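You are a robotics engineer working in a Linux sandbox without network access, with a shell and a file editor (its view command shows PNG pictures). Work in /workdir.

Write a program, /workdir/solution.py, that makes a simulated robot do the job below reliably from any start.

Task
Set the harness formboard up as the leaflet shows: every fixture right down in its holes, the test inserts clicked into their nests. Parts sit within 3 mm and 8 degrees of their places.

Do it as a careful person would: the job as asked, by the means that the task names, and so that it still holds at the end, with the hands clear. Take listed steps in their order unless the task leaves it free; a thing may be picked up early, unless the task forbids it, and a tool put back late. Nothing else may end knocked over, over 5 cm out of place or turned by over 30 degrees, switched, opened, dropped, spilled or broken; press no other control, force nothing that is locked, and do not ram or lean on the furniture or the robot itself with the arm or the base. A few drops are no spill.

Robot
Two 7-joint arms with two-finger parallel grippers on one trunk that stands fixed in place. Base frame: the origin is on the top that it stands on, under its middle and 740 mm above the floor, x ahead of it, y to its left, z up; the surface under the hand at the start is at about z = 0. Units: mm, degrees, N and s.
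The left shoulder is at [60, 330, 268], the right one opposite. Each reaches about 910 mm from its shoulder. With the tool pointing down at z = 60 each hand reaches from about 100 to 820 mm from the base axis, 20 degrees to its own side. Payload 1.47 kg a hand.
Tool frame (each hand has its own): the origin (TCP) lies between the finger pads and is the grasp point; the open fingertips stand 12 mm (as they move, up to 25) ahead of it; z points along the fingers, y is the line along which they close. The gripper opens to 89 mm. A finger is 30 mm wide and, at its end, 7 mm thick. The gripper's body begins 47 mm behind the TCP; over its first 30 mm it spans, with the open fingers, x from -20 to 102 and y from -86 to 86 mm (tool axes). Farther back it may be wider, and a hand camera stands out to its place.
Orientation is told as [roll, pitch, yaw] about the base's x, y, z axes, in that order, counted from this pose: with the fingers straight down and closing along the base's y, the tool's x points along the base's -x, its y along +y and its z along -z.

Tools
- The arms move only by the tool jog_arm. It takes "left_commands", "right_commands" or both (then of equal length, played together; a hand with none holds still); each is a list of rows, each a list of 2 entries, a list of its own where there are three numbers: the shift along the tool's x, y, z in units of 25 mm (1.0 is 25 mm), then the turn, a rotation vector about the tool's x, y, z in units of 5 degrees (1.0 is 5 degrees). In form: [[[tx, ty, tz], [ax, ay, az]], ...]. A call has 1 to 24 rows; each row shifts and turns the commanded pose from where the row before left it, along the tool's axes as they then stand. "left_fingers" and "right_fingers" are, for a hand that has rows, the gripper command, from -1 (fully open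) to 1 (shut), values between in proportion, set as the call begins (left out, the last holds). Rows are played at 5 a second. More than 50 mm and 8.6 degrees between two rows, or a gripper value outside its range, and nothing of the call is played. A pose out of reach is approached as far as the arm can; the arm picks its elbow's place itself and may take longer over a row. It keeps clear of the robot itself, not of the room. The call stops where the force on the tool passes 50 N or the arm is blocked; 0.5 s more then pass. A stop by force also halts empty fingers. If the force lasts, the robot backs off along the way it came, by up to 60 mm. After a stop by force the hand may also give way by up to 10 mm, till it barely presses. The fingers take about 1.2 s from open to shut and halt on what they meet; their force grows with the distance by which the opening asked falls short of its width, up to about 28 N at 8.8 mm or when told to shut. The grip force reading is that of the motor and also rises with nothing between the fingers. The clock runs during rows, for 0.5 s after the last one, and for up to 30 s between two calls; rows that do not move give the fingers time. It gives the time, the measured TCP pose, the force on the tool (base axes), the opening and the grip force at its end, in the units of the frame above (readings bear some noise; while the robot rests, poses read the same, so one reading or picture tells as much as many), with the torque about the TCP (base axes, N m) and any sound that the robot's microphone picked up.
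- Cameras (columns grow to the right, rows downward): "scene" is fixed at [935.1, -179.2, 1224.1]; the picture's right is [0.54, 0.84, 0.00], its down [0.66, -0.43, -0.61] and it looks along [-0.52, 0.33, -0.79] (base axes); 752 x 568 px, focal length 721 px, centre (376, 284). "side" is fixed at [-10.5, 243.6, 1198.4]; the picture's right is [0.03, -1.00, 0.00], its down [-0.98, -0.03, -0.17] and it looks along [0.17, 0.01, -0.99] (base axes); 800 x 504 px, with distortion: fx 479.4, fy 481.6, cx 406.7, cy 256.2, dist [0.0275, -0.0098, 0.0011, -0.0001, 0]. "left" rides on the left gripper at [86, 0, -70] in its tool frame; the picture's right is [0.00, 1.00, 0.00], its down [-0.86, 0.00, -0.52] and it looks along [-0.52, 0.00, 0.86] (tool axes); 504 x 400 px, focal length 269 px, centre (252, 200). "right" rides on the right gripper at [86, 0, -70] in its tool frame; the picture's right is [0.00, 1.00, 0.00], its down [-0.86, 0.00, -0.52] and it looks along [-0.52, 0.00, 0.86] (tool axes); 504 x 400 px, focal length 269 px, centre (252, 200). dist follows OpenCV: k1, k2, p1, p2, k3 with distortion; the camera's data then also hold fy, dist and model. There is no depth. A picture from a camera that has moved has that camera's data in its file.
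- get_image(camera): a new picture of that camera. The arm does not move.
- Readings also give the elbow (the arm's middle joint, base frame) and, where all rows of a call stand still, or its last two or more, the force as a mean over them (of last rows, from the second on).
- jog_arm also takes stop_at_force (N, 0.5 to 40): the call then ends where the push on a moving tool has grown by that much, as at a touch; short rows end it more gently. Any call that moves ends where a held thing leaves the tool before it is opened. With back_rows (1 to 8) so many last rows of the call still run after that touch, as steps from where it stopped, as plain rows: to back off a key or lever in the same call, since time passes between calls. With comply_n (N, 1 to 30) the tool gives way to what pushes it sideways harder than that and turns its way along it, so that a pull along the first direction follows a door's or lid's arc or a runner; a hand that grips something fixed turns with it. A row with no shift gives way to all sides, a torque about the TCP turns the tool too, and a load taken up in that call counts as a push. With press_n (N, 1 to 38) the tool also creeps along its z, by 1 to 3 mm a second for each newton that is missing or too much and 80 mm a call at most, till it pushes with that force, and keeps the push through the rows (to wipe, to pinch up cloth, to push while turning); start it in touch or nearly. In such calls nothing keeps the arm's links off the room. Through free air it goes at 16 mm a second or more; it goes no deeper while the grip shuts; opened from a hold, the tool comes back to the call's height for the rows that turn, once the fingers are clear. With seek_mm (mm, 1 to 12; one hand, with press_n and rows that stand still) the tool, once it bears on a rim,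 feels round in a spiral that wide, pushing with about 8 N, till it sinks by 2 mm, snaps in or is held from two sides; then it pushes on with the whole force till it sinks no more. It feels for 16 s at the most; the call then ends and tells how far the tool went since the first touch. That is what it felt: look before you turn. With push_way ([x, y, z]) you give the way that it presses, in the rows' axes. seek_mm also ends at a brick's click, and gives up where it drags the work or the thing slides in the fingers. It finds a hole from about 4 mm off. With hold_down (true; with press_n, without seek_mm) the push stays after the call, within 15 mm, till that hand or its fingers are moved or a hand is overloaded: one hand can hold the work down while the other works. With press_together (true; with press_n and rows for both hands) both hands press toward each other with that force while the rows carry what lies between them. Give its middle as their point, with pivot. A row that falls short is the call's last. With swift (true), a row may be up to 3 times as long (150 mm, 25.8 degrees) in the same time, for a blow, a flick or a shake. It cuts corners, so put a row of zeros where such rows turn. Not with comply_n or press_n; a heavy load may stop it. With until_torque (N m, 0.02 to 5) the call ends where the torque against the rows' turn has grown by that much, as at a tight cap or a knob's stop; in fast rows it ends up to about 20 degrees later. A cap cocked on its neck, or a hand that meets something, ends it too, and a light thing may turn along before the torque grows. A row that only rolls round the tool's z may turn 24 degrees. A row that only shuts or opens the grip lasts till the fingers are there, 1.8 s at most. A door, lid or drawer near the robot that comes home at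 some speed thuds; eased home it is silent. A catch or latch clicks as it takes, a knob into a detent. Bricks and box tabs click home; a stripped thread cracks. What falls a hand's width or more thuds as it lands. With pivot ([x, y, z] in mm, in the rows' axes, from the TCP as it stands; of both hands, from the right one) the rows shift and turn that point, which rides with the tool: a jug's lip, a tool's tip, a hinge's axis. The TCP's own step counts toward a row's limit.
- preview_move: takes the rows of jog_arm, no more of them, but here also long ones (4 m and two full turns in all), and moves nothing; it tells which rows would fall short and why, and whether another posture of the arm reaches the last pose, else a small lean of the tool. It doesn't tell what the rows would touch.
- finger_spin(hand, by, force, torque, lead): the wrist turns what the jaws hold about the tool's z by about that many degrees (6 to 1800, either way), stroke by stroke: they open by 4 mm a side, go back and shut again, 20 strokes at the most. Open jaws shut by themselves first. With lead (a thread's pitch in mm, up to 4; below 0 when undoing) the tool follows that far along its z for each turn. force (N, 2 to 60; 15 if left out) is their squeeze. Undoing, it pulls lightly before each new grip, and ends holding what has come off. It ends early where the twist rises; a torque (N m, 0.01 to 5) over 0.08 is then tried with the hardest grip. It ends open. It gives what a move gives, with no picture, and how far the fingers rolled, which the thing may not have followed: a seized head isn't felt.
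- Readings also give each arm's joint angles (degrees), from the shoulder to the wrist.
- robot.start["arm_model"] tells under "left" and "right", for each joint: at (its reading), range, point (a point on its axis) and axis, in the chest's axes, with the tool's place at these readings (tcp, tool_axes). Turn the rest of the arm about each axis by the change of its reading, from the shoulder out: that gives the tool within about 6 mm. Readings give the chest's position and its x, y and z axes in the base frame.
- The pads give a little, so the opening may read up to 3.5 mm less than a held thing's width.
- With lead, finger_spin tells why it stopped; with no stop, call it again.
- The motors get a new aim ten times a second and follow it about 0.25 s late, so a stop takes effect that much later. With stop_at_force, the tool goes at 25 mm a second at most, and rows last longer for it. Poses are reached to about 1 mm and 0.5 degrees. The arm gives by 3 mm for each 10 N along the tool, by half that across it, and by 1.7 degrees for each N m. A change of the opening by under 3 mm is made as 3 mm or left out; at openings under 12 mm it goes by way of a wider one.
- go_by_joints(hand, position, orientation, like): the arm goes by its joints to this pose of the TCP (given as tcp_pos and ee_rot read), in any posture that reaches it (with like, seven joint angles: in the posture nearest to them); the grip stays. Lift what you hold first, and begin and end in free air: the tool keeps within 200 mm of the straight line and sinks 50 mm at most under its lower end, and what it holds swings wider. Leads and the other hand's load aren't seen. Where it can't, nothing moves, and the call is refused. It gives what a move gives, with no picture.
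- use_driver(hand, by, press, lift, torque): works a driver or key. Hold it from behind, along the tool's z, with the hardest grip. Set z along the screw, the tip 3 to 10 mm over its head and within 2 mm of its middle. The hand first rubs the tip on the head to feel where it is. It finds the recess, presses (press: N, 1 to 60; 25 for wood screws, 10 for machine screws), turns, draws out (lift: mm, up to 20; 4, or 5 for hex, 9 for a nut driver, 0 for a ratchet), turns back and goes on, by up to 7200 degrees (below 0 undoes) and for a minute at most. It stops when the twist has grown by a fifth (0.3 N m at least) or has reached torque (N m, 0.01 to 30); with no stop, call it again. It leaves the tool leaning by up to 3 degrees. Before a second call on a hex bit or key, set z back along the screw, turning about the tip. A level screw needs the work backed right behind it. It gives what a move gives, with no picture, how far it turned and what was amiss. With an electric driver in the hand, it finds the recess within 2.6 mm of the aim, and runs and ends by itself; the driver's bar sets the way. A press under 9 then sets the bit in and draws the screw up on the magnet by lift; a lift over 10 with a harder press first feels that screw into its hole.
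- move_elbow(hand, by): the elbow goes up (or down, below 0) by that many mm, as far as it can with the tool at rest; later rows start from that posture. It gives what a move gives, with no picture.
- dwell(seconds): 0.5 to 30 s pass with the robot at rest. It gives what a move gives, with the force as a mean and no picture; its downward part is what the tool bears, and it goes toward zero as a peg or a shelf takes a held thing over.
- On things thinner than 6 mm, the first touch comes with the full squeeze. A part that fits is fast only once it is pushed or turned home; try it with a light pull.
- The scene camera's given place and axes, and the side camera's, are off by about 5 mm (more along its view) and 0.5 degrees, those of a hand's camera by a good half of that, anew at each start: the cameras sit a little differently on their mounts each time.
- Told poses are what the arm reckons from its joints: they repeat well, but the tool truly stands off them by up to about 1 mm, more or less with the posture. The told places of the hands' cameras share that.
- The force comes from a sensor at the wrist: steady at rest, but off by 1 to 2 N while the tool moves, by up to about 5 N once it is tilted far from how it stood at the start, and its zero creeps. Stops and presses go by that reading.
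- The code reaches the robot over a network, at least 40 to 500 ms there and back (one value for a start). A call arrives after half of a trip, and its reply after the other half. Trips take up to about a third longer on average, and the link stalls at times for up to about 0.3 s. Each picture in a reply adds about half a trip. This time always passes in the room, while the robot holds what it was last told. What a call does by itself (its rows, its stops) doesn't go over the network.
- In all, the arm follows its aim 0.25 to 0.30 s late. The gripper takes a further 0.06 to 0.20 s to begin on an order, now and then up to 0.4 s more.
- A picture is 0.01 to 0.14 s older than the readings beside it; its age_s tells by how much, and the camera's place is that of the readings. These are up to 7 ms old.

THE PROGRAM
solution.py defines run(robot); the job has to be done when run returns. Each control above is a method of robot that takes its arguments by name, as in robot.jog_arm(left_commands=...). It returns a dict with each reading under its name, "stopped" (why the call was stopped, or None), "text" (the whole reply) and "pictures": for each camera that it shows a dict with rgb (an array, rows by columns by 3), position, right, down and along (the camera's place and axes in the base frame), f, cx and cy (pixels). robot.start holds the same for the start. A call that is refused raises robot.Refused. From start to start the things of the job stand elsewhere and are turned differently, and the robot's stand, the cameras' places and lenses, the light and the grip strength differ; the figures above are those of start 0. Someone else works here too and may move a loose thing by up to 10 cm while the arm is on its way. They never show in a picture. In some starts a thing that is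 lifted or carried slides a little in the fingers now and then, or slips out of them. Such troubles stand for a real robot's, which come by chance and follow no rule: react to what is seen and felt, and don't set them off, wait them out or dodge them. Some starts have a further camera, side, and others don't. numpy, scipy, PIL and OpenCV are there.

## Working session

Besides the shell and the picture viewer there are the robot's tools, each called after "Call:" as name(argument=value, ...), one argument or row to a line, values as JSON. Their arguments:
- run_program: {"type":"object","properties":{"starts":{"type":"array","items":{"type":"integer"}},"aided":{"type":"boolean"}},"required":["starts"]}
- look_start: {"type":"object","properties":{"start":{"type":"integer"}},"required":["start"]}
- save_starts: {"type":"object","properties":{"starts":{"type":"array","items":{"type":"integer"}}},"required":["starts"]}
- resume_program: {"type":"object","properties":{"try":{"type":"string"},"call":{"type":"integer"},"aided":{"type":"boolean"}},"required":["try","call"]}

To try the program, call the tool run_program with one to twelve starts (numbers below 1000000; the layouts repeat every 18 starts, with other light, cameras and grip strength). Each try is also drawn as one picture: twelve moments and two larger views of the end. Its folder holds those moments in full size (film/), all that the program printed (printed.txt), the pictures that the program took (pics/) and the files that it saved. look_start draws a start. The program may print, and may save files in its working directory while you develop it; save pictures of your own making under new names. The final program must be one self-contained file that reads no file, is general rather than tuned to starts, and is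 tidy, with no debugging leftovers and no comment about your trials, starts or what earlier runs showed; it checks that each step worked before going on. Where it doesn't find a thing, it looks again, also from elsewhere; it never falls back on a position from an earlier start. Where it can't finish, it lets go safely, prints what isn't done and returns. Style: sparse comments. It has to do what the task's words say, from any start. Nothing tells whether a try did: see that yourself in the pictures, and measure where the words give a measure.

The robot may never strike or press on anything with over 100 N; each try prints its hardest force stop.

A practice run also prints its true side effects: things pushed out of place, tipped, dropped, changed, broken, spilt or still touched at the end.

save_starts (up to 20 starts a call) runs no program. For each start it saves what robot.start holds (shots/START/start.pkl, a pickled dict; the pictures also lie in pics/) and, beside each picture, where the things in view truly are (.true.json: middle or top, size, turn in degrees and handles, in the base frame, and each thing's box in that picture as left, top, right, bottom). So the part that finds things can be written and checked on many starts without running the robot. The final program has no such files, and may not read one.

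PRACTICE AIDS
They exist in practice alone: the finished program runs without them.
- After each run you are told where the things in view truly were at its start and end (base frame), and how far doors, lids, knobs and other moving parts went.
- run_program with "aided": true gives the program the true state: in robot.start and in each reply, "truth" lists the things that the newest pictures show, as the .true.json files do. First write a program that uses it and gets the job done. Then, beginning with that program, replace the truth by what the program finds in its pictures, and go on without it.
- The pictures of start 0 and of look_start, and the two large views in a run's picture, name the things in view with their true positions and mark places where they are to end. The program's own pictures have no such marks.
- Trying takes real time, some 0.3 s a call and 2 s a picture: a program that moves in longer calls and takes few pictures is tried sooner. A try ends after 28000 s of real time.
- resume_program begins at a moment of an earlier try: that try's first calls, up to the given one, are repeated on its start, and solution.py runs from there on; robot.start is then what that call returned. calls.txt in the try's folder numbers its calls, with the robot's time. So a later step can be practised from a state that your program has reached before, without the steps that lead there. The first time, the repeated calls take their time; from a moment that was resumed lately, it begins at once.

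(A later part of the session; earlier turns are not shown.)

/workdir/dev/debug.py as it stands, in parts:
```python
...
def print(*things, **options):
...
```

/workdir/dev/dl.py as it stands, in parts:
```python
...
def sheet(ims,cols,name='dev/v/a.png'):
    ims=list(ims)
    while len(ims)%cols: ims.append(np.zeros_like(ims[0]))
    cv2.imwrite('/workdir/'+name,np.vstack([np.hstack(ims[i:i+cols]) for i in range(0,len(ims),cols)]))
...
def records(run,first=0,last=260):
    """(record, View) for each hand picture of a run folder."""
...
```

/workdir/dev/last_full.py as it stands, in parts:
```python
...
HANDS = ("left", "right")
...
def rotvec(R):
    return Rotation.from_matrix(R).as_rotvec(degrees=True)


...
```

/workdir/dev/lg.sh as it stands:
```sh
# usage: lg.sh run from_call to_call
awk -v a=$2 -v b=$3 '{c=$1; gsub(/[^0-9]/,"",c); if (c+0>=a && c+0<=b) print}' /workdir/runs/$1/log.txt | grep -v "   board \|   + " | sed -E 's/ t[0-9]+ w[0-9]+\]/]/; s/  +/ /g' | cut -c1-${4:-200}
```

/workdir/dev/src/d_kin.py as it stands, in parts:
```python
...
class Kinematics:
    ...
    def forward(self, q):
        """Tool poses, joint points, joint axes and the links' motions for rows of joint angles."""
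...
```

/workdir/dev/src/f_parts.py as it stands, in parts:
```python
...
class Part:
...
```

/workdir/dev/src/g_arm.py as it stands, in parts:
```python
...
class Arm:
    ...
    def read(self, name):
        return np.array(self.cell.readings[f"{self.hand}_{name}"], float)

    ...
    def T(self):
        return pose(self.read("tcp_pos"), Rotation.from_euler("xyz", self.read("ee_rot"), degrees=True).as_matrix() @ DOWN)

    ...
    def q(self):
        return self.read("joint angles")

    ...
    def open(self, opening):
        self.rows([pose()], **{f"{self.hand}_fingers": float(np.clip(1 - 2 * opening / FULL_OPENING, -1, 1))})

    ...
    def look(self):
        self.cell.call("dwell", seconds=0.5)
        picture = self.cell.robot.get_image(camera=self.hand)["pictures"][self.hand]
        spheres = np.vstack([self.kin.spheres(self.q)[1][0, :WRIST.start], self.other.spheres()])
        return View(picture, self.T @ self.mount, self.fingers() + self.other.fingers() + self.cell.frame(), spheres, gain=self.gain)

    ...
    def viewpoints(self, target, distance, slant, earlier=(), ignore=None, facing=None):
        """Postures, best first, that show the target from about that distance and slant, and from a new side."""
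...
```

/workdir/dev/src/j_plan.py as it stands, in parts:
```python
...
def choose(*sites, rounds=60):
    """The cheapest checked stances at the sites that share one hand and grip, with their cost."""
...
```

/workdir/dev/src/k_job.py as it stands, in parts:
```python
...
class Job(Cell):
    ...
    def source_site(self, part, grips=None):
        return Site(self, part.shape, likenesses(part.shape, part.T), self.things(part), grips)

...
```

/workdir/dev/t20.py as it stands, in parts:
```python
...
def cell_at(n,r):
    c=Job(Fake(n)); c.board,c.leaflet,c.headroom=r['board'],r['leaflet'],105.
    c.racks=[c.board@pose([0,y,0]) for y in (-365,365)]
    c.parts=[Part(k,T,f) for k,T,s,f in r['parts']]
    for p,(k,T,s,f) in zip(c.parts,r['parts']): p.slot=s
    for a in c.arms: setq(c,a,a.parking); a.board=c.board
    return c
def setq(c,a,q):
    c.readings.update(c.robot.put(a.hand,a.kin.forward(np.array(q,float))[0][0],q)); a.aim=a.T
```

```bash
cd /workdir && cat /tmp/v14.py dev/t20.py dev/fake.py dev/src/d_kin.py dev/ed.py; ls runs | tail -15; du -sh runs
```

```text
exec(open('/workdir/dev/t20.py').read())
note=lambda *a:None
for n in map(int,sys.argv[1:]):
    R=[r for r in records(f'017_start{n}',999,170) if r['load']][::3]; out=[]
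    for r in R:
        c=cell_at(n,r); a=c.arms[HANDS.index(r['hand'])]; setq(c,a,r['q']); c.readings[a.hand+'_width']=c.robot.o[a.hand+'_width']=r['opening']
        part=Part(r['load'][0],a.T@r['load'][1],1); a.load=(part,r['load'][1]); t=time.time()
        own=a.look(); v=c.look_at(part.place,210,55,[own],arms=[a.other])
        if v:
            idx,w=part.shape.outline(apply(inv(part.T),v.eye)); vis=v.shows(apply(part.T,part.shape.points[idx]),c.things()).mean()
            k=c.robot.n; a.other.park()
            out.append(f"{part.kind[-4:]} d{np.linalg.norm(v.eye-part.place):.0f} a{angle_between(v.eye-part.place,own.eye-part.place):.0f} v{vis:.1f} n{c.robot.n-3}")
        else: out.append(part.kind+' NONE')
    print(n,' | '.join(out),flush=True)
exec(open('/workdir/dev/dl.py').read()); exec(open('/workdir/dev/fake.py').read())
def cell_at(n,r):
    c=Job(Fake(n)); c.board,c.leaflet,c.headroom=r['board'],r['leaflet'],105.
    c.racks=[c.board@pose([0,y,0]) for y in (-365,365)]
    c.parts=[Part(k,T,f) for k,T,s,f in r['parts']]
    for p,(k,T,s,f) in zip(c.parts,r['parts']): p.slot=s
    for a in c.arms: setq(c,a,a.parking); a.board=c.board
    return c
def setq(c,a,q):
    c.readings.update(c.robot.put(a.hand,a.kin.forward(np.array(q,float))[0][0],q)); a.aim=a.T
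# kinematic stand-in for the robot: no pictures, no contacts
class Fake:
    class Refused(Exception): pass
    def __init__(s,n):
        s.start=pickle.load(open(f'/workdir/shots/{n}/start.pkl','rb')); s.o={k:v for k,v in s.start.items() if k!='pictures'}
        ch=pose(s.o['chest position'],np.array(s.o['chest axes']).T); s.K={h:Kinematics(s.o['arm_model'][h],ch) for h in HANDS}; s.n=0
    def put(s,h,T,like):
        q,ok=s.K[h].solve(T[None],np.array([like],float),margin=1)
        if not ok[0]: print('fake: unreachable',h,T[:3,3])
        T=s.K[h].forward(q)[0][0]; s.n+=1
        s.o.update({h+'_joint angles':q[0].tolist(),h+'_tcp_pos':T[:3,3].tolist(),h+'_ee_rot':Rotation.from_matrix(T[:3,:3]@DOWN).as_euler('xyz',degrees=True).tolist(),'stopped':None})
        return dict(s.o)
    def go_by_joints(s,hand,position,orientation,like): return s.put(hand,pose(position,Rotation.from_euler('xyz',orientation,degrees=True).as_matrix()@DOWN),like)
    def jog_arm(s,**k):
        h='left' if 'left_commands' in k else 'right'; T=tool(s.o,h)
        if h+'_fingers' in k: s.o[h+'_width']=(1-k[h+'_fingers'])*44.4
        for t,a in k[h+'_commands']: T=T@pose(np.array(t)*25,rot(np.array(a)*5))
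        return s.put(h,T,s.o[h+'_joint angles'])
    def dwell(s,seconds): return dict(s.o)
    def get_image(s,camera): return {'pictures':s.start['pictures']}


# ---------------------------------------------------------------- the arms' build

# Spheres (link, x, y, z, radius) round the right arm as it points straight up, from its shoulder.
LINKS = np.array([
    (0, 0, 0, -50, 52), (0, 0, 0, 0, 55), (0, 0, 70, 0, 58), (1, 0, 75, 55, 52), (1, 0, 65, 105, 52),
    (1, 0, 0, 110, 52), (1, 0, 0, 165, 50), (1, 0, 0, 220, 50), (2, 25, 0, 270, 52), (2, 53, 15, 293, 52),
    (3, 53, -60, 293, 52), (3, 20, -65, 350, 50), (3, -15, -50, 400, 52), (3, -25, 0, 410, 48), (3, -25, 0, 465, 48),
    (4, -25, -35, 515, 42), (4, -25, -68, 570, 36), (4, -25, -62, 636, 40),
    (5, -25, 10, 636, 52), (5, -95, 0, 640, 48), (5, -101, 0, 700, 48), (5, -101, 0, 750, 44)], float)
UPPER_ARM, WRIST = slice(0, 7), slice(15, None)
PALM = np.array([(0, -28, -72, 25), (0, 0, -72, 25), (0, 28, -72, 25), (0, -22, -102, 34), (0, 22, -102, 34),
                 (0, -14, -135, 40), (0, 14, -135, 40), (-42, 0, -104, 25),
                 (92, 0, -87, 22), (68, 0, -103, 18), (50, 0, -115, 18)], float)
PAD = np.vstack([grid((-15, -7.5, 0, 7.5, 15), (0, 7), [0], [0]),
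                 grid((-11.5, -4, 4, 11.5), [3.5], (-5, -12, -20, -29, -38), [3.5]),
                 grid((-4, 4), [8.5], (-15, -24, -33), [5]), [(0, 11, -46, 12)]])
FULL_OPENING = 88.8


def tip_reach(opening):
    """How far the fingertips stand ahead of the TCP."""
    return np.sqrt(55 ** 2 - (opening / 2 - 8.93) ** 2) - 30


def finger_spheres(opening):
    one = PAD + [0, opening / 2, tip_reach(opening), 0]
    elbow = np.array([0, 43 + 0.39 * opening, -47 - 0.27 * opening, 11])
    one = np.vstack([one, (one[-1] + elbow) / 2, elbow])
    return np.vstack([one, one * [1, -1, 1, 1]])


def carry(T, spheres):
    """Spheres (x, y, z, radius) taken along by each of the poses."""
    centres = spheres[:, :3] @ T[:, :3, :3].transpose(0, 2, 1) + T[:, None, :3, 3]
    return np.concatenate([centres, np.broadcast_to(spheres[:, 3:], (*centres.shape[:2], 1))], 2)


def sphere_gap(a, b):
    d = np.linalg.norm(a[..., :, None, :3] - b[..., None, :, :3], axis=-1)
    return (d - a[..., :, None, 3] - b[..., None, :, 3]).min((-1, -2))


class Kinematics:
    """Batched forward and inverse kinematics from the robot's own arm model."""

    def __init__(self, model, chest):
        self.low, self.high = np.array(model["range"], float).T
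        tool = Rotation.from_matrix(np.array(model["tool_axes"]).T).as_matrix()
        self.tool = chest @ pose(model["tcp"], tool)
        self.points, self.axes = apply(chest, model["point"]), unit(np.array(model["axis"]) @ chest[:3, :3].T)
        self.tool, self.points, self.axes = (a[0] for a in self.forward(-np.array(model["at"], float))[:3])
        self.shoulder = self.points[0]
        self.sense, self.side = np.sign(self.axes[0, 2]), np.sign(self.shoulder[1])

    def forward(self, q):
        """Tool poses, joint points, joint axes and the links' motions for rows of joint angles."""
        a = np.radians(np.atleast_2d(q))
        links = np.tile(np.eye(4), (len(a), 7, 1, 1))
        R, p, points, axes = links[:, 0, :3, :3].copy(), np.zeros((len(a), 3)), [], []
        for j, (point, axis) in enumerate(zip(self.points, self.axes)):
            points.append(R @ point + p)
            axes.append(R @ axis)
            K = np.array([[0, -axis[2], axis[1]], [axis[2], 0, -axis[0]], [-axis[1], axis[0], 0]])
            R = R @ (np.eye(3) + np.sin(a[:, j, None, None]) * K + (1 - np.cos(a[:, j, None, None])) * (K @ K))
            p = points[-1] - R @ point
            links[:, j, :3, :3], links[:, j, :3, 3] = R, p
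        return links[:, 6] @ self.tool, np.stack(points, 1), np.stack(axes, 1), links

    def spheres(self, q):
        """Tool poses and the spheres round the links."""
        T, _, _, links = self.forward(q)
        links, rest = links[:, LINKS[:, 0].astype(int)], self.shoulder + LINKS[:, 1:4] * [1, -self.side, 1]
        centres = np.einsum("nkij,kj->nki", links[..., :3, :3], rest) + links[..., :3, 3]
        return T, np.concatenate([centres, np.broadcast_to(LINKS[:, 4:], (len(T), len(LINKS), 1))], 2)

    def solve(self, targets, q, rounds=36, margin=7):
        """Joint angles near the seeds q, and whether they reach the targets."""
        q = np.array(q, float)
        rest, low, high = q.copy(), self.low + margin, self.high - margin
        for i in range(rounds + 1):
            T, points, axes, _ = self.forward(q)
            shift = targets[:, :3, 3] - T[:, :3, 3]
            turn = Rotation.from_matrix(targets[:, :3, :3] @ T[:, :3, :3].transpose(0, 2, 1)).as_rotvec()
            if i == rounds:
                return q, (np.linalg.norm(shift, axis=1) < 1.5) & (np.linalg.norm(turn, axis=1) < 0.01)
            J = np.concatenate([np.cross(axes, T[:, None, :3, 3] - points) / 300, axes], 2).transpose(0, 2, 1)
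            error = np.c_[shift / 300, turn]
            pull = np.radians(rest - q) * [0, 0, 0.4, 0, 0, 0, 0] * (i < rounds - 8)
            free = np.ones_like(q)
            for _ in range(2):
                Jf = J * free[:, None]
                want = error - np.einsum("nij,nj->ni", Jf, pull)
                gain = np.linalg.solve(Jf @ Jf.transpose(0, 2, 1) + 2e-3 * np.eye(6), want[..., None])[..., 0]
                step = np.degrees(np.einsum("nij,ni->nj", Jf, gain) + pull * free)
                free = free * ~(((q <= low) & (step < 0)) | ((q >= high) & (step > 0)))
            step *= np.minimum(1, 20 / np.maximum(np.abs(step).max(1, keepdims=True), 1e-9))
            q = np.clip(q + step, low, high)

    def postures(self, targets):
        """An elbow-up posture for each target pose, and whether it reaches."""
        wrist = targets[:, :3, 3] - 250 * targets[:, :3, 2] - self.shoulder
        reach = np.hypot(wrist[:, 0], wrist[:, 1])
        q = np.zeros((len(targets), 7))
        q[:, 0] = self.sense * np.degrees(np.arctan2(wrist[:, 1], wrist[:, 0]))
        for j, values in ((1, (-55, -25, 5, 50)), (3, (165, 145, 115, 45)), (5, (70, 62, 60, 85))):
            q[:, j] = np.interp(reach, (150, 300, 480, 700), values)
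        T, _, axes, _ = self.forward(q)
        x, want = T[:, :3, 0], targets[:, :3, 0]
        q[:, 6] = np.degrees(np.arctan2(np.sum(np.cross(x, want) * axes[:, 6], 1), np.sum(x * want, 1)))
        q, ok = self.solve(targets, np.clip(q, self.low + 8, self.high - 8))
        again = ~ok & (np.abs(q[:, 6]) > 160)
        if again.any():
            q[again], ok[again] = self.solve(targets[again], q[again] * [1, 1, 1, 1, 1, 1, -1])
        return q, ok & (q[:, 1] > -80) & (np.abs(q[:, 2]) < 60) & (np.abs(q[:, 4]) < 130)
def edit(f,*pairs):
    p=f'/workdir/dev/{f}.py' if '/' in f or f in('debug','dl') else f'/workdir/dev/src/{f}.py'
    s=open(p).read()
    for a,b in pairs:
        assert s.count(a)==1,(f,a,s.count(a))
        s=s.replace(a,b)
    open(p,'w').write(s)
017_start5
017_start6
017_start7
018_start20
018_start21
018_start23
018_start24
018_start26
018_start27
018_start28
018_start29
018_start31
018_start32
018_start34
018_start35
2.7G	runs
```

```bash
cd /workdir && cat > /tmp/w1.py <<'E'
exec(open('/workdir/dev/t20.py').read())
for n,p in ((28,60),(31,53),(32,66)):
    r=[r for r in records(f'018_start{n}',999,170) if r['n']==p][0]
    c=cell_at(n%18,r); a=c.arms[HANDS.index(r['hand'])]; setq(c,a,r['q']); c.readings[a.hand+'_width']=c.robot.o[a.hand+'_width']=r['opening']
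    part=Part(r['load'][0],a.T@r['load'][1],1); a.load=(part,r['load'][1])
    print(n,part.place,r['q'])
    b=a.other
    for dist in (210,260,320):
        vp=b.viewpoints(part.place,dist,55,[a.look()])
        print(dist,len(vp),[(round(cst,1),np.linalg.norm((b.kin.forward(q)[0][0]@b.mount)[:3,3]-part.place).round()) for cst,q in vp[:3]])
E
python /tmp/w1.py
```

```text
28 [ 350.6  -456.93   74.15] [ 12.3   0.4   3.7 155.1 -63.3  69.  154.6]
210 0 []
260 4 [(np.float64(14.1), np.float64(494.0)), (np.float64(14.6), np.float64(494.0)), (np.float64(14.7), np.float64(494.0))]
320 12 [(np.float64(13.1), np.float64(496.0)), (np.float64(13.5), np.float64(496.0)), (np.float64(13.7), np.float64(496.0))]
31 [ 399.54 -407.48   73.15] [ 21.5  10.1   1.  142.5 -57.2  73.1 153.7]
210 0 []
260 5 [(np.float64(14.7), np.float64(494.0)), (np.float64(14.8), np.float64(494.0)), (np.float64(14.8), np.float64(494.0))]
320 15 [(np.float64(12.1), np.float64(608.0)), (np.float64(13.7), np.float64(496.0)), (np.float64(13.7), np.float64(496.0))]
32 [ 400.75 -407.82   73.3 ] [ 21.3  10.6   0.9 142.  -57.1  73.2 153.6]
210 0 []
260 5 [(np.float64(14.7), np.float64(494.0)), (np.float64(14.7), np.float64(494.0)), (np.float64(14.7), np.float64(494.0))]
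320 15 [(np.float64(12.0), np.float64(608.0)), (np.float64(13.6), np.float64(496.0)), (np.float64(13.6), np.float64(496.0))]
```

```bash
cd /workdir && grep -n "orange\|TROUBLE\|make room\|station" runs/018_start29/log.txt | sed -E 's/ t[0-9]+ w[0-9]+\]/]/; s/  +/ /g' | cut -c1-170 | head -50; echo; grep -n "orange" runs/018_start32/log.txt | sed -E 's/ t[0-9]+ w[0-9]+\]/]/; s/  +/ /g' | cut -c1-170 | head -30; sh dev/lg.sh 018_start26 790 812 150 | head -40
```

```text
4:[c118 p26] inspect orange fork [178.66 454.3 8.44] -> [178.52 454.59 8.01] 0.75 2
5:[c124 p28] inspect orange fork [189.09 193.64 31.88] -> [189.07 193.17 31.26] 0.81 2
54:[c281 p51] TROUBLE the insert was not gripped
98:[c442 p71] TROUBLE go_by_joints was refused: it found no way there; nothing moved
168:[c699 p99] plan orange fork [189.1 193.12 31.44] [-0. 0. 1.] slot 10 cost 1.3
169:[c703 p100] pick orange fork right 16 6.0 tilt 0 seen [-0.64 0.18 0.01] 0.5 0.65 0.71 
179:[c737 p103] sits orange fork 1 [-0.16 -0.55 -0.29] 0.69 0.68
180:[c737 p103] plan orange fork [178.56 454.61 8.02] [1. 0. 0.] slot 11 cost inf
181:[c737 p103] TROUBLE no way was found to move the orange fork
182:[c750 p105] inspect orange fork [178.56 454.61 8.02] -> [177.9 454.5 8.41] 0.66 2
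183:[c762 p109] inspect orange fork [178.29 454.4 6.53] -> [178.67 454.34 8.22] 0.77 2
184:[c762 p109] plan orange fork [178.63 454.33 8.05] [ 1. -0. -0.] slot 11 cost inf
185:[c762 p109] TROUBLE no way was found to move the orange fork
186:[c762 p109] inspect orange fork [178.63 454.33 8.05] -> [178.67 454.34 8.23] 0.77 2
187:[c774 p113] inspect orange fork [178.77 455.4 6.11] -> [178.36 454.68 8.25] 0.78 2
188:[c835 p128] plan orange fork [178.42 454.64 8.06] [1. 0. 0.] slot 11 cost inf
189:[c835 p128] TROUBLE no way was found to move the orange fork
190:[c835 p128] inspect orange fork [178.42 454.64 8.06] -> [178.36 454.67 8.25] 0.78 2
191:[c852 p132] inspect orange fork [179.17 454.6 6.75] -> [178.57 454.43 8.27] 0.72 2
192:[c946 p152] plan orange fork [178.53 454.45 8.08] [1. 0. 0.] slot 11 cost inf
193:[c946 p152] TROUBLE no way was found to move the orange fork
194:[c946 p152] inspect orange fork [178.53 454.45 8.08] -> [178.57 454.43 8.28] 0.72 2
195:[c958 p156] inspect orange fork [178.9 455.28 5.89] -> [178.62 454.23 8.07] 0.78 2
196:[c1055 p177] inspect orange fork [167.85 430.98 10.4 ] -> [178.23 454.39 8.25] 0.67 3
197:[c1055 p177] plan orange fork [178.62 454.21 8.01] [ 1. 0. -0.] slot 11 cost inf
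198:[c1055 p177] TROUBLE no way was found to move the orange fork
199:[c1055 p177] inspect orange fork [178.62 454.21 8.01] -> [178.12 454.4 8.27] 0.72 3
200:[c1074 p181] inspect orange fork [178.95 455.42 6.18] -> [178.57 454.56 7.97] 0.8 2
201:[c1169 p201] inspect orange fork [168.43 432.49 8.96] -> [178.59 454.57 7.98] 0.79 2
202:[c1169 p201] plan orange fork [178.6 454.58 8. ] [1. 0. 0.] slot 11 cost inf
203:[c1169 p201] TROUBLE no way was found to move the orange fork
204:[c1169 p201] inspect orange fork [178.6 454.58 8. ] -> [178.58 454.56 7.98] 0.79 2
205:[c1187 p205] inspect orange fork [178.78 454.68 5.53] -> [178.35 454.43 8.09] 0.76 2
206:[c1203 p210] inspect orange fork [347.05 174.69 42.09] -> [324.78 174.71 47.2 ] 0.74 3
207:[c1233 p217] inspect orange fork [190.01 444.37 24.4 ] -> [178.31 454.43 8.08] 0.76 2
208:[c1295 p228] inspect orange fork [167.82 432.07 8.04] -> [178.34 454.47 8. ] 0.76 3
209:[c1295 p228] plan orange fork [178.33 454.46 8.03] [1. 0. 0.] slot 11 cost inf
210:[c1295 p228] TROUBLE no way was found to move the orange fork
211:[c1295 p228] inspect orange fork [178.33 454.46 8.03] -> [178.4 454.47 7.99] 0.76 3
212:[c1307 p232] inspect orange fork [178.59 454.19 6.88] -> [178.56 454.59 8.29] 0.7 2
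213:[c1313 p234] inspect orange fork [320.24 157.34 40.06] -> [324.72 174.94 47.24] 0.84 2
214:[c1383 p250] inspect orange fork [350.24 176.44 46.64] -> [324.77 174.81 47.26] 0.86 3
251:[c1527 p271] sits orange fork 2 [-0.1 -0.24 -0.32] 0.13 0.77
267:[c1546 p277] plan orange fork [178.51 454.6 8.08] [1. 0. 0.] slot 11 cost inf
268:[c1546 p277] TROUBLE no way was found to move the orange fork
269:[c1553 p279] inspect orange fork [178.51 454.6 8.08] -> [178.58 454.45 7.98] 0.79 2
270:[c1565 p283] inspect orange fork [178.64 454.12 6.78] -> [178.37 454.44 8.37] 0.77 2
271:[c1653 p303] inspect orange fork [193.55 439.05 30.74] -> [178.39 454.43 8.35] 0.77 2
272:[c1660 p305] inspect orange fork [351.68 172.05 60.26] -> [324.78 174.92 47.25] 0.73 3
273:[c1660 p305] plan orange fork [178.29 454.46 8.08] [ 1. -0. 0.] slot 11 cost inf

4:[c119 p27] inspect orange fork [260.04 313.86 32.03] -> [260.57 313.9 31.5 ] 0.77 3
5:[c125 p29] inspect orange fork [100.68 -31.65 32.18] -> [100.73 -32.25 31.38] 0.76 2
261:[c1266 p223] plan orange fork [260.55 313.93 31.49] [ 0. -0. 1.] slot 11 cost 1.0
262:[c1271 p224] pick orange fork right 16 6.0 tilt 0 seen [0.41 0.1 0.1 ] 0.4 0.73 0.86 
271:[c1290 p226] sits orange fork 1 [ 0.31 -0.46 -0.56] 0.63 0.67
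272:[c1290 p226] plan orange fork [100.77 -32.25 31.46] [0. 0. 1.] slot 10 cost 2.2
273:[c1295 p227] pick orange fork right 16 6.0 tilt 15 seen [0.06 0.07 0.17] 0.4 0.77 0.85 
276:[c1303 p227] TROUBLE the orange fork did not come up
277:[c1319 p231] inspect orange fork [ 29.88 -58.39 20.42] -> [ 29.22 -58.13 18.97] 0.74 2
278:[c1319 p231] plan orange fork [ 29.2 -58.12 18.97] [ 0. -1. -0.] slot 10 cost inf
279:[c1319 p231] TROUBLE no way was found to move the orange fork
280:[c1319 p231] inspect orange fork [ 29.2 -58.12 18.97] -> [ 29.22 -58.13 18.95] 0.75 2
281:[c1319 p231] plan orange fork [ 29.19 -58.13 18.97] [ 0. -1. -0.] slot 10 cost inf
282:[c1319 p231] TROUBLE no way was found to move the orange fork
283:[c1319 p231] inspect orange fork [ 29.19 -58.13 18.97] -> [ 29.21 -58.12 18.94] 0.75 2
284:[c1336 p235] inspect orange fork [ 29.81 -58.14 19.04] -> [ 28.95 -58.26 19.04] 0.7 2
285:[c1428 p256] inspect orange fork [ 329.14 -158.41 39.43] -> [ 325.3 -140.28 46.77] 0.54 2
286:[c1428 p256] plan orange fork [ 28.92 -58.28 19.02] [ 0. -1. -0.] slot 10 cost inf
287:[c1428 p256] TROUBLE no way was found to move the orange fork
288:[c1428 p256] inspect orange fork [ 28.92 -58.28 19.02] -> [ 28.98 -58.23 19.02] 0.7 2
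289:[c1442 p260] inspect orange fork [ 29.84 -58.49 18.46] -> [ 29.07 -58.15 19.01] 0.75 2
290:[c1462 p266] inspect orange fork [ 346.64 -143.41 41.72] -> [ 325.39 -140.1 46.97] 0.53 3
291:[c1536 p283] plan orange fork [ 29.03 -58.17 19. ] [ 0. -1. -0.] slot 10 cost inf
292:[c1536 p283] TROUBLE no way was found to move the orange fork
293:[c1536 p283] inspect orange fork [ 29.03 -58.17 19. ] -> [ 28.77 -58.19 18.84] 0.71 3
294:[c1555 p287] inspect orange fork [ 29.92 -58.1 18.79] -> [ 29.13 -58.06 19.31] 0.7 2
295:[c1642 p307] plan orange fork [ 28.92 -58.2 19.1 ] [ 0. -1. -0.] slot 10 cost inf
296:[c1642 p307] TROUBLE no way was found to move the orange fork
297:[c1642 p307] inspect orange fork [ 28.92 -58.2 19.1 ] -> [ 29.12 -58.06 19.31] 0.71 2
298:[c1658 p311] inspect orange fork [ 30.16 -58.3 16.77] -> [ 29.24 -58.32 19.03] 0.76 2
[c792 p121] sits green nest 1 [ 0.14 -0.34 -0.52] 0.34 0.61
[c792 p121] sits blue fork 1 [-0.24 -0.3 -1.02] 0.62 0.61
[c792 p121] sits blue fork 2 [ 0.16 -0.37 -0.55] 0.67 0.6
[c792 p121] sits blue fork 2 [-0.26 -0.21 -1.6 ] 0.91 0.64
[c792 p121] sits blue fork 2 [ 0.17 -0.54 -0.35] 0.19 0.62
[c792 p121] sits insert 2 [ 0.52 0.1 -0.7 ] 2.57 0.64
[c792 p121] sits insert 2 [ 0.21 -0.35 0.8 ] 1.28 0.67
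[c792 p121] sits post 1 [-0.04 -0.2 5.32] 3.52 0.45
[c795 p122] sits post 2 [-0.26 -0.7 4.9 ] 3.04 0.43
[c799 p123] sits post 3 [ 0.15 -0.96 0.83] 1.96 0.35
[c799 p123] sits post 1 [-0.03 -0.22 3.34] 6.67 0.37
[c802 p124] sits post 2 [-0.02 -0.13 4.59] 2.78 0.43
[c805 p125] sits post 3 [-0.06 -0.06 4.52] 4.2 0.46
[c805 p125] sits post 3 [-0.06 -0.06 4.52] 4.2 0.46
[c805 p125] TROUBLE the post is not right down in its seat
[c805 p125] sits sleeve 2 [-0.27 -0.52 -0.65] 0.65 0.7
[c805 p125] sits sleeve 2 [-0.2 -0.35 -0.48] 0.43 0.59
[c805 p125] sits insert 2 [ 0.08 -0.31 1.26] 0.51 0.58
[c808 p126] inspect post [379.5 107.9 45. ] -> [384.64 86.96 63.17] 0.25 2
```

```bash
cd /workdir && grep -n "c129[0-9] \|c130[0-9] " runs/018_start32/log.txt | cut -c1-260; ls runs/018_start32 runs/018_start32/film | head -40; python - <<'E'
exec(open('/workdir/dev/dl.py').read())
R=records('018_start29',103,113)
ims=[r['rgb'][...,::-1] for r in R if r['rgb'] is not None and r['n'] in (104,105,107)]
R=records('018_start32',227,231)
ims+=[r['rgb'][...,::-1] for r in R if r['rgb'] is not None and r['n'] in (227,230,231)]
sheet(ims,3)
E
```

```text
270:[c1290 p226 t2674 w2564]   board [ 0.26  0.71 -0.43] 0.87
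271:[c1290 p226 t2674 w2564]   sits orange fork 1 [ 0.31 -0.46 -0.56] 0.63 0.67
272:[c1290 p226 t2674 w2565] plan orange fork [100.77 -32.25  31.46] [0. 0. 1.] slot 10 cost 2.2
273:[c1295 p227 t2683 w2570] pick orange fork right 16 6.0 tilt 15 seen [0.06 0.07 0.17] 0.4 0.77 0.85 
274:[c1299 p227 t2692 w2574]   grasp True [-0.17  0.08  0.31] 16.1
275:[c1301 p227 t2694 w2576]    * jog_arm stopped: stopped in row 1 (right hand): the held thing left the tool; the commanded pose is now the measured one heard: None
276:[c1303 p227 t2698 w2578] TROUBLE the orange fork did not come up
runs/018_start32:
calls.txt
film
film.png
log.txt
pics
printed.txt
solution.py
views.pkl

runs/018_start32/film:
00_0s.png
01_73s.png
02_227s.png
03_476s.png
04_911s.png
05_1245s.png
06_1885s.png
07_2568s.png
08_3155s.png
09_3686s.png
10_4533s.png
11_5052s.png
```

View /workdir/dev/v/a.png

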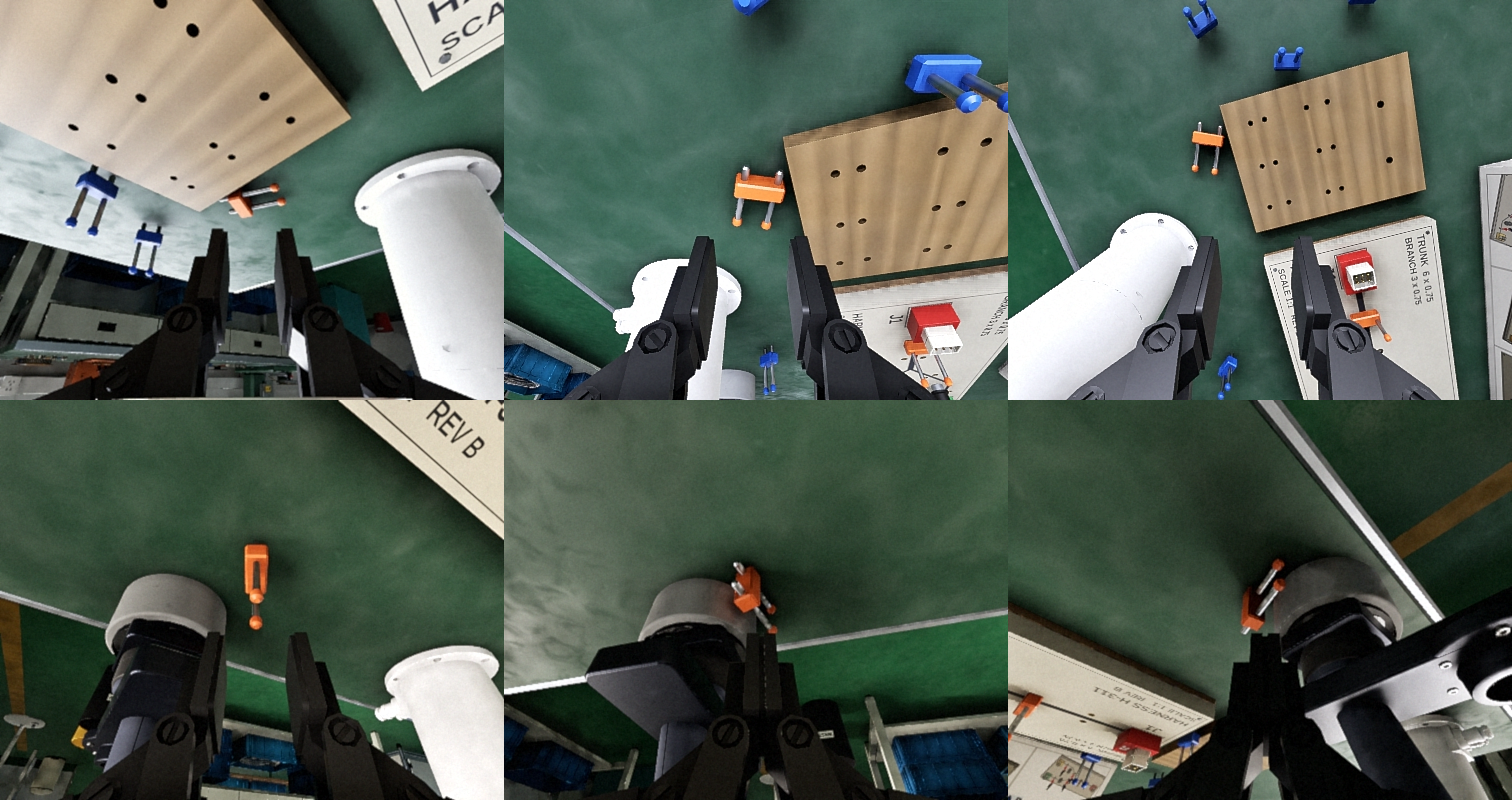

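```bash
cd /workdir && cat > /tmp/w2.py <<'E'
exec(open('/workdir/dev/t20.py').read())
from collections import Counter
for n,p,place in ((29,103,(178,454,8)),(32,232,(29,-58,19))):
    R=records(f'018_start{n}',999,260)
    r=[r for r in R if r['n']>=p and any(np.linalg.norm(T[:3,3]-place)<10 for k,T,s,f in r['parts'])]
    r=r[0]
    c=cell_at(n%18,r)
    part=min(c.parts,key=lambda q:np.linalg.norm(q.place-place))
    print(n,r['n'],part.kind,part.T.round(2),[T[:3,3] for T in c.racks],rotvec(c.board[:3,:3]))
    s=c.source_site(part); g=s.grips
    for w in np.unique(g.widths):
        m=g.widths==w
        print(' width',w,m.sum(),'tested',np.isfinite(s.room[:,m]).sum(),'best room',s.room[:,m].max().round(1),'room ok',(s.room[:,m]>1.4).sum(),'usable',np.isfinite(s.costs[...,m]).sum((2,3)).tolist())
        ok=np.argwhere(s.room[:,m]>1.4); tl=s.tools[:,m]
        cnt=Counter(tuple(tl[i,j,:3,2].round(2)) for i,j in ok); print('   ',[(np.array(k).tolist(),v) for k,v in cnt.items()])
    print(choose(s)[0])
E
python /tmp/w2.py
```

```text
29 103 orange fork [[  0.    -0.91  -0.42 178.56]
 [  0.     0.42  -0.91 454.61]
 [  1.     0.     0.     8.02]
 [  0.     0.     0.     1.  ]] [array([ 325.2 , -314.63,    0.  ]), array([324.65, 415.37,   0.  ])] [0.   0.   0.04]
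 width 16 2408 tested 0 best room -inf room ok 0 usable [[0, 0], [0, 0]]
    []
 width 38 3300 tested 414 best room 0.6 room ok 0 usable [[0, 0], [0, 0]]
    []
 width 63 673 tested 36 best room 2.4 room ok 11 usable [[0, 0], [0, 0]]
    [([-0.23, 0.11, -0.97], 2), ([-0.0, -0.0, -1.0], 8), ([0.23, -0.11, -0.97], 1)]
inf
32 236 orange fork [[ -0.28  -0.    -0.96  28.92]
 [  0.96   0.    -0.28 -58.28]
 [  0.    -1.    -0.    19.02]
 [  0.     0.     0.     1.  ]] [array([ 324.82, -564.93,    0.  ]), array([324.71, 165.07,   0.  ])] [0.   0.   0.01]
 width 16 2408 tested 1150 best room 32.5 room ok 1150 usable [[0, 0], [0, 0]]
    [([0.83, 0.24, -0.5], 151), ([0.68, 0.2, -0.71], 97), ([0.48, 0.14, -0.87], 119), ([0.25, 0.07, -0.97], 138), ([-0.0, 0.0, -1.0], 140), ([-0.25, -0.07, -0.97], 138), ([-0.48, -0.14, -0.87], 119), ([-0.68, -0.19, -0.71], 97), ([-0.83, -0.24, -0.5], 151)]
 width 38 3300 tested 0 best room -inf room ok 0 usable [[0, 0], [0, 0]]
    []
 width 63 673 tested 181 best room 6.8 room ok 181 usable [[2, 0], [2, 0]]
    [([-0.24, 0.83, -0.5], 21), ([-0.19, 0.68, -0.71], 22), ([-0.14, 0.48, -0.87], 21), ([-0.07, 0.25, -0.97], 20), ([-0.0, 0.0, -1.0], 13), ([0.07, -0.25, -0.97], 20), ([0.14, -0.48, -0.87], 21), ([0.19, -0.68, -0.71], 22), ([0.24, -0.83, -0.5], 21)]
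inf
```

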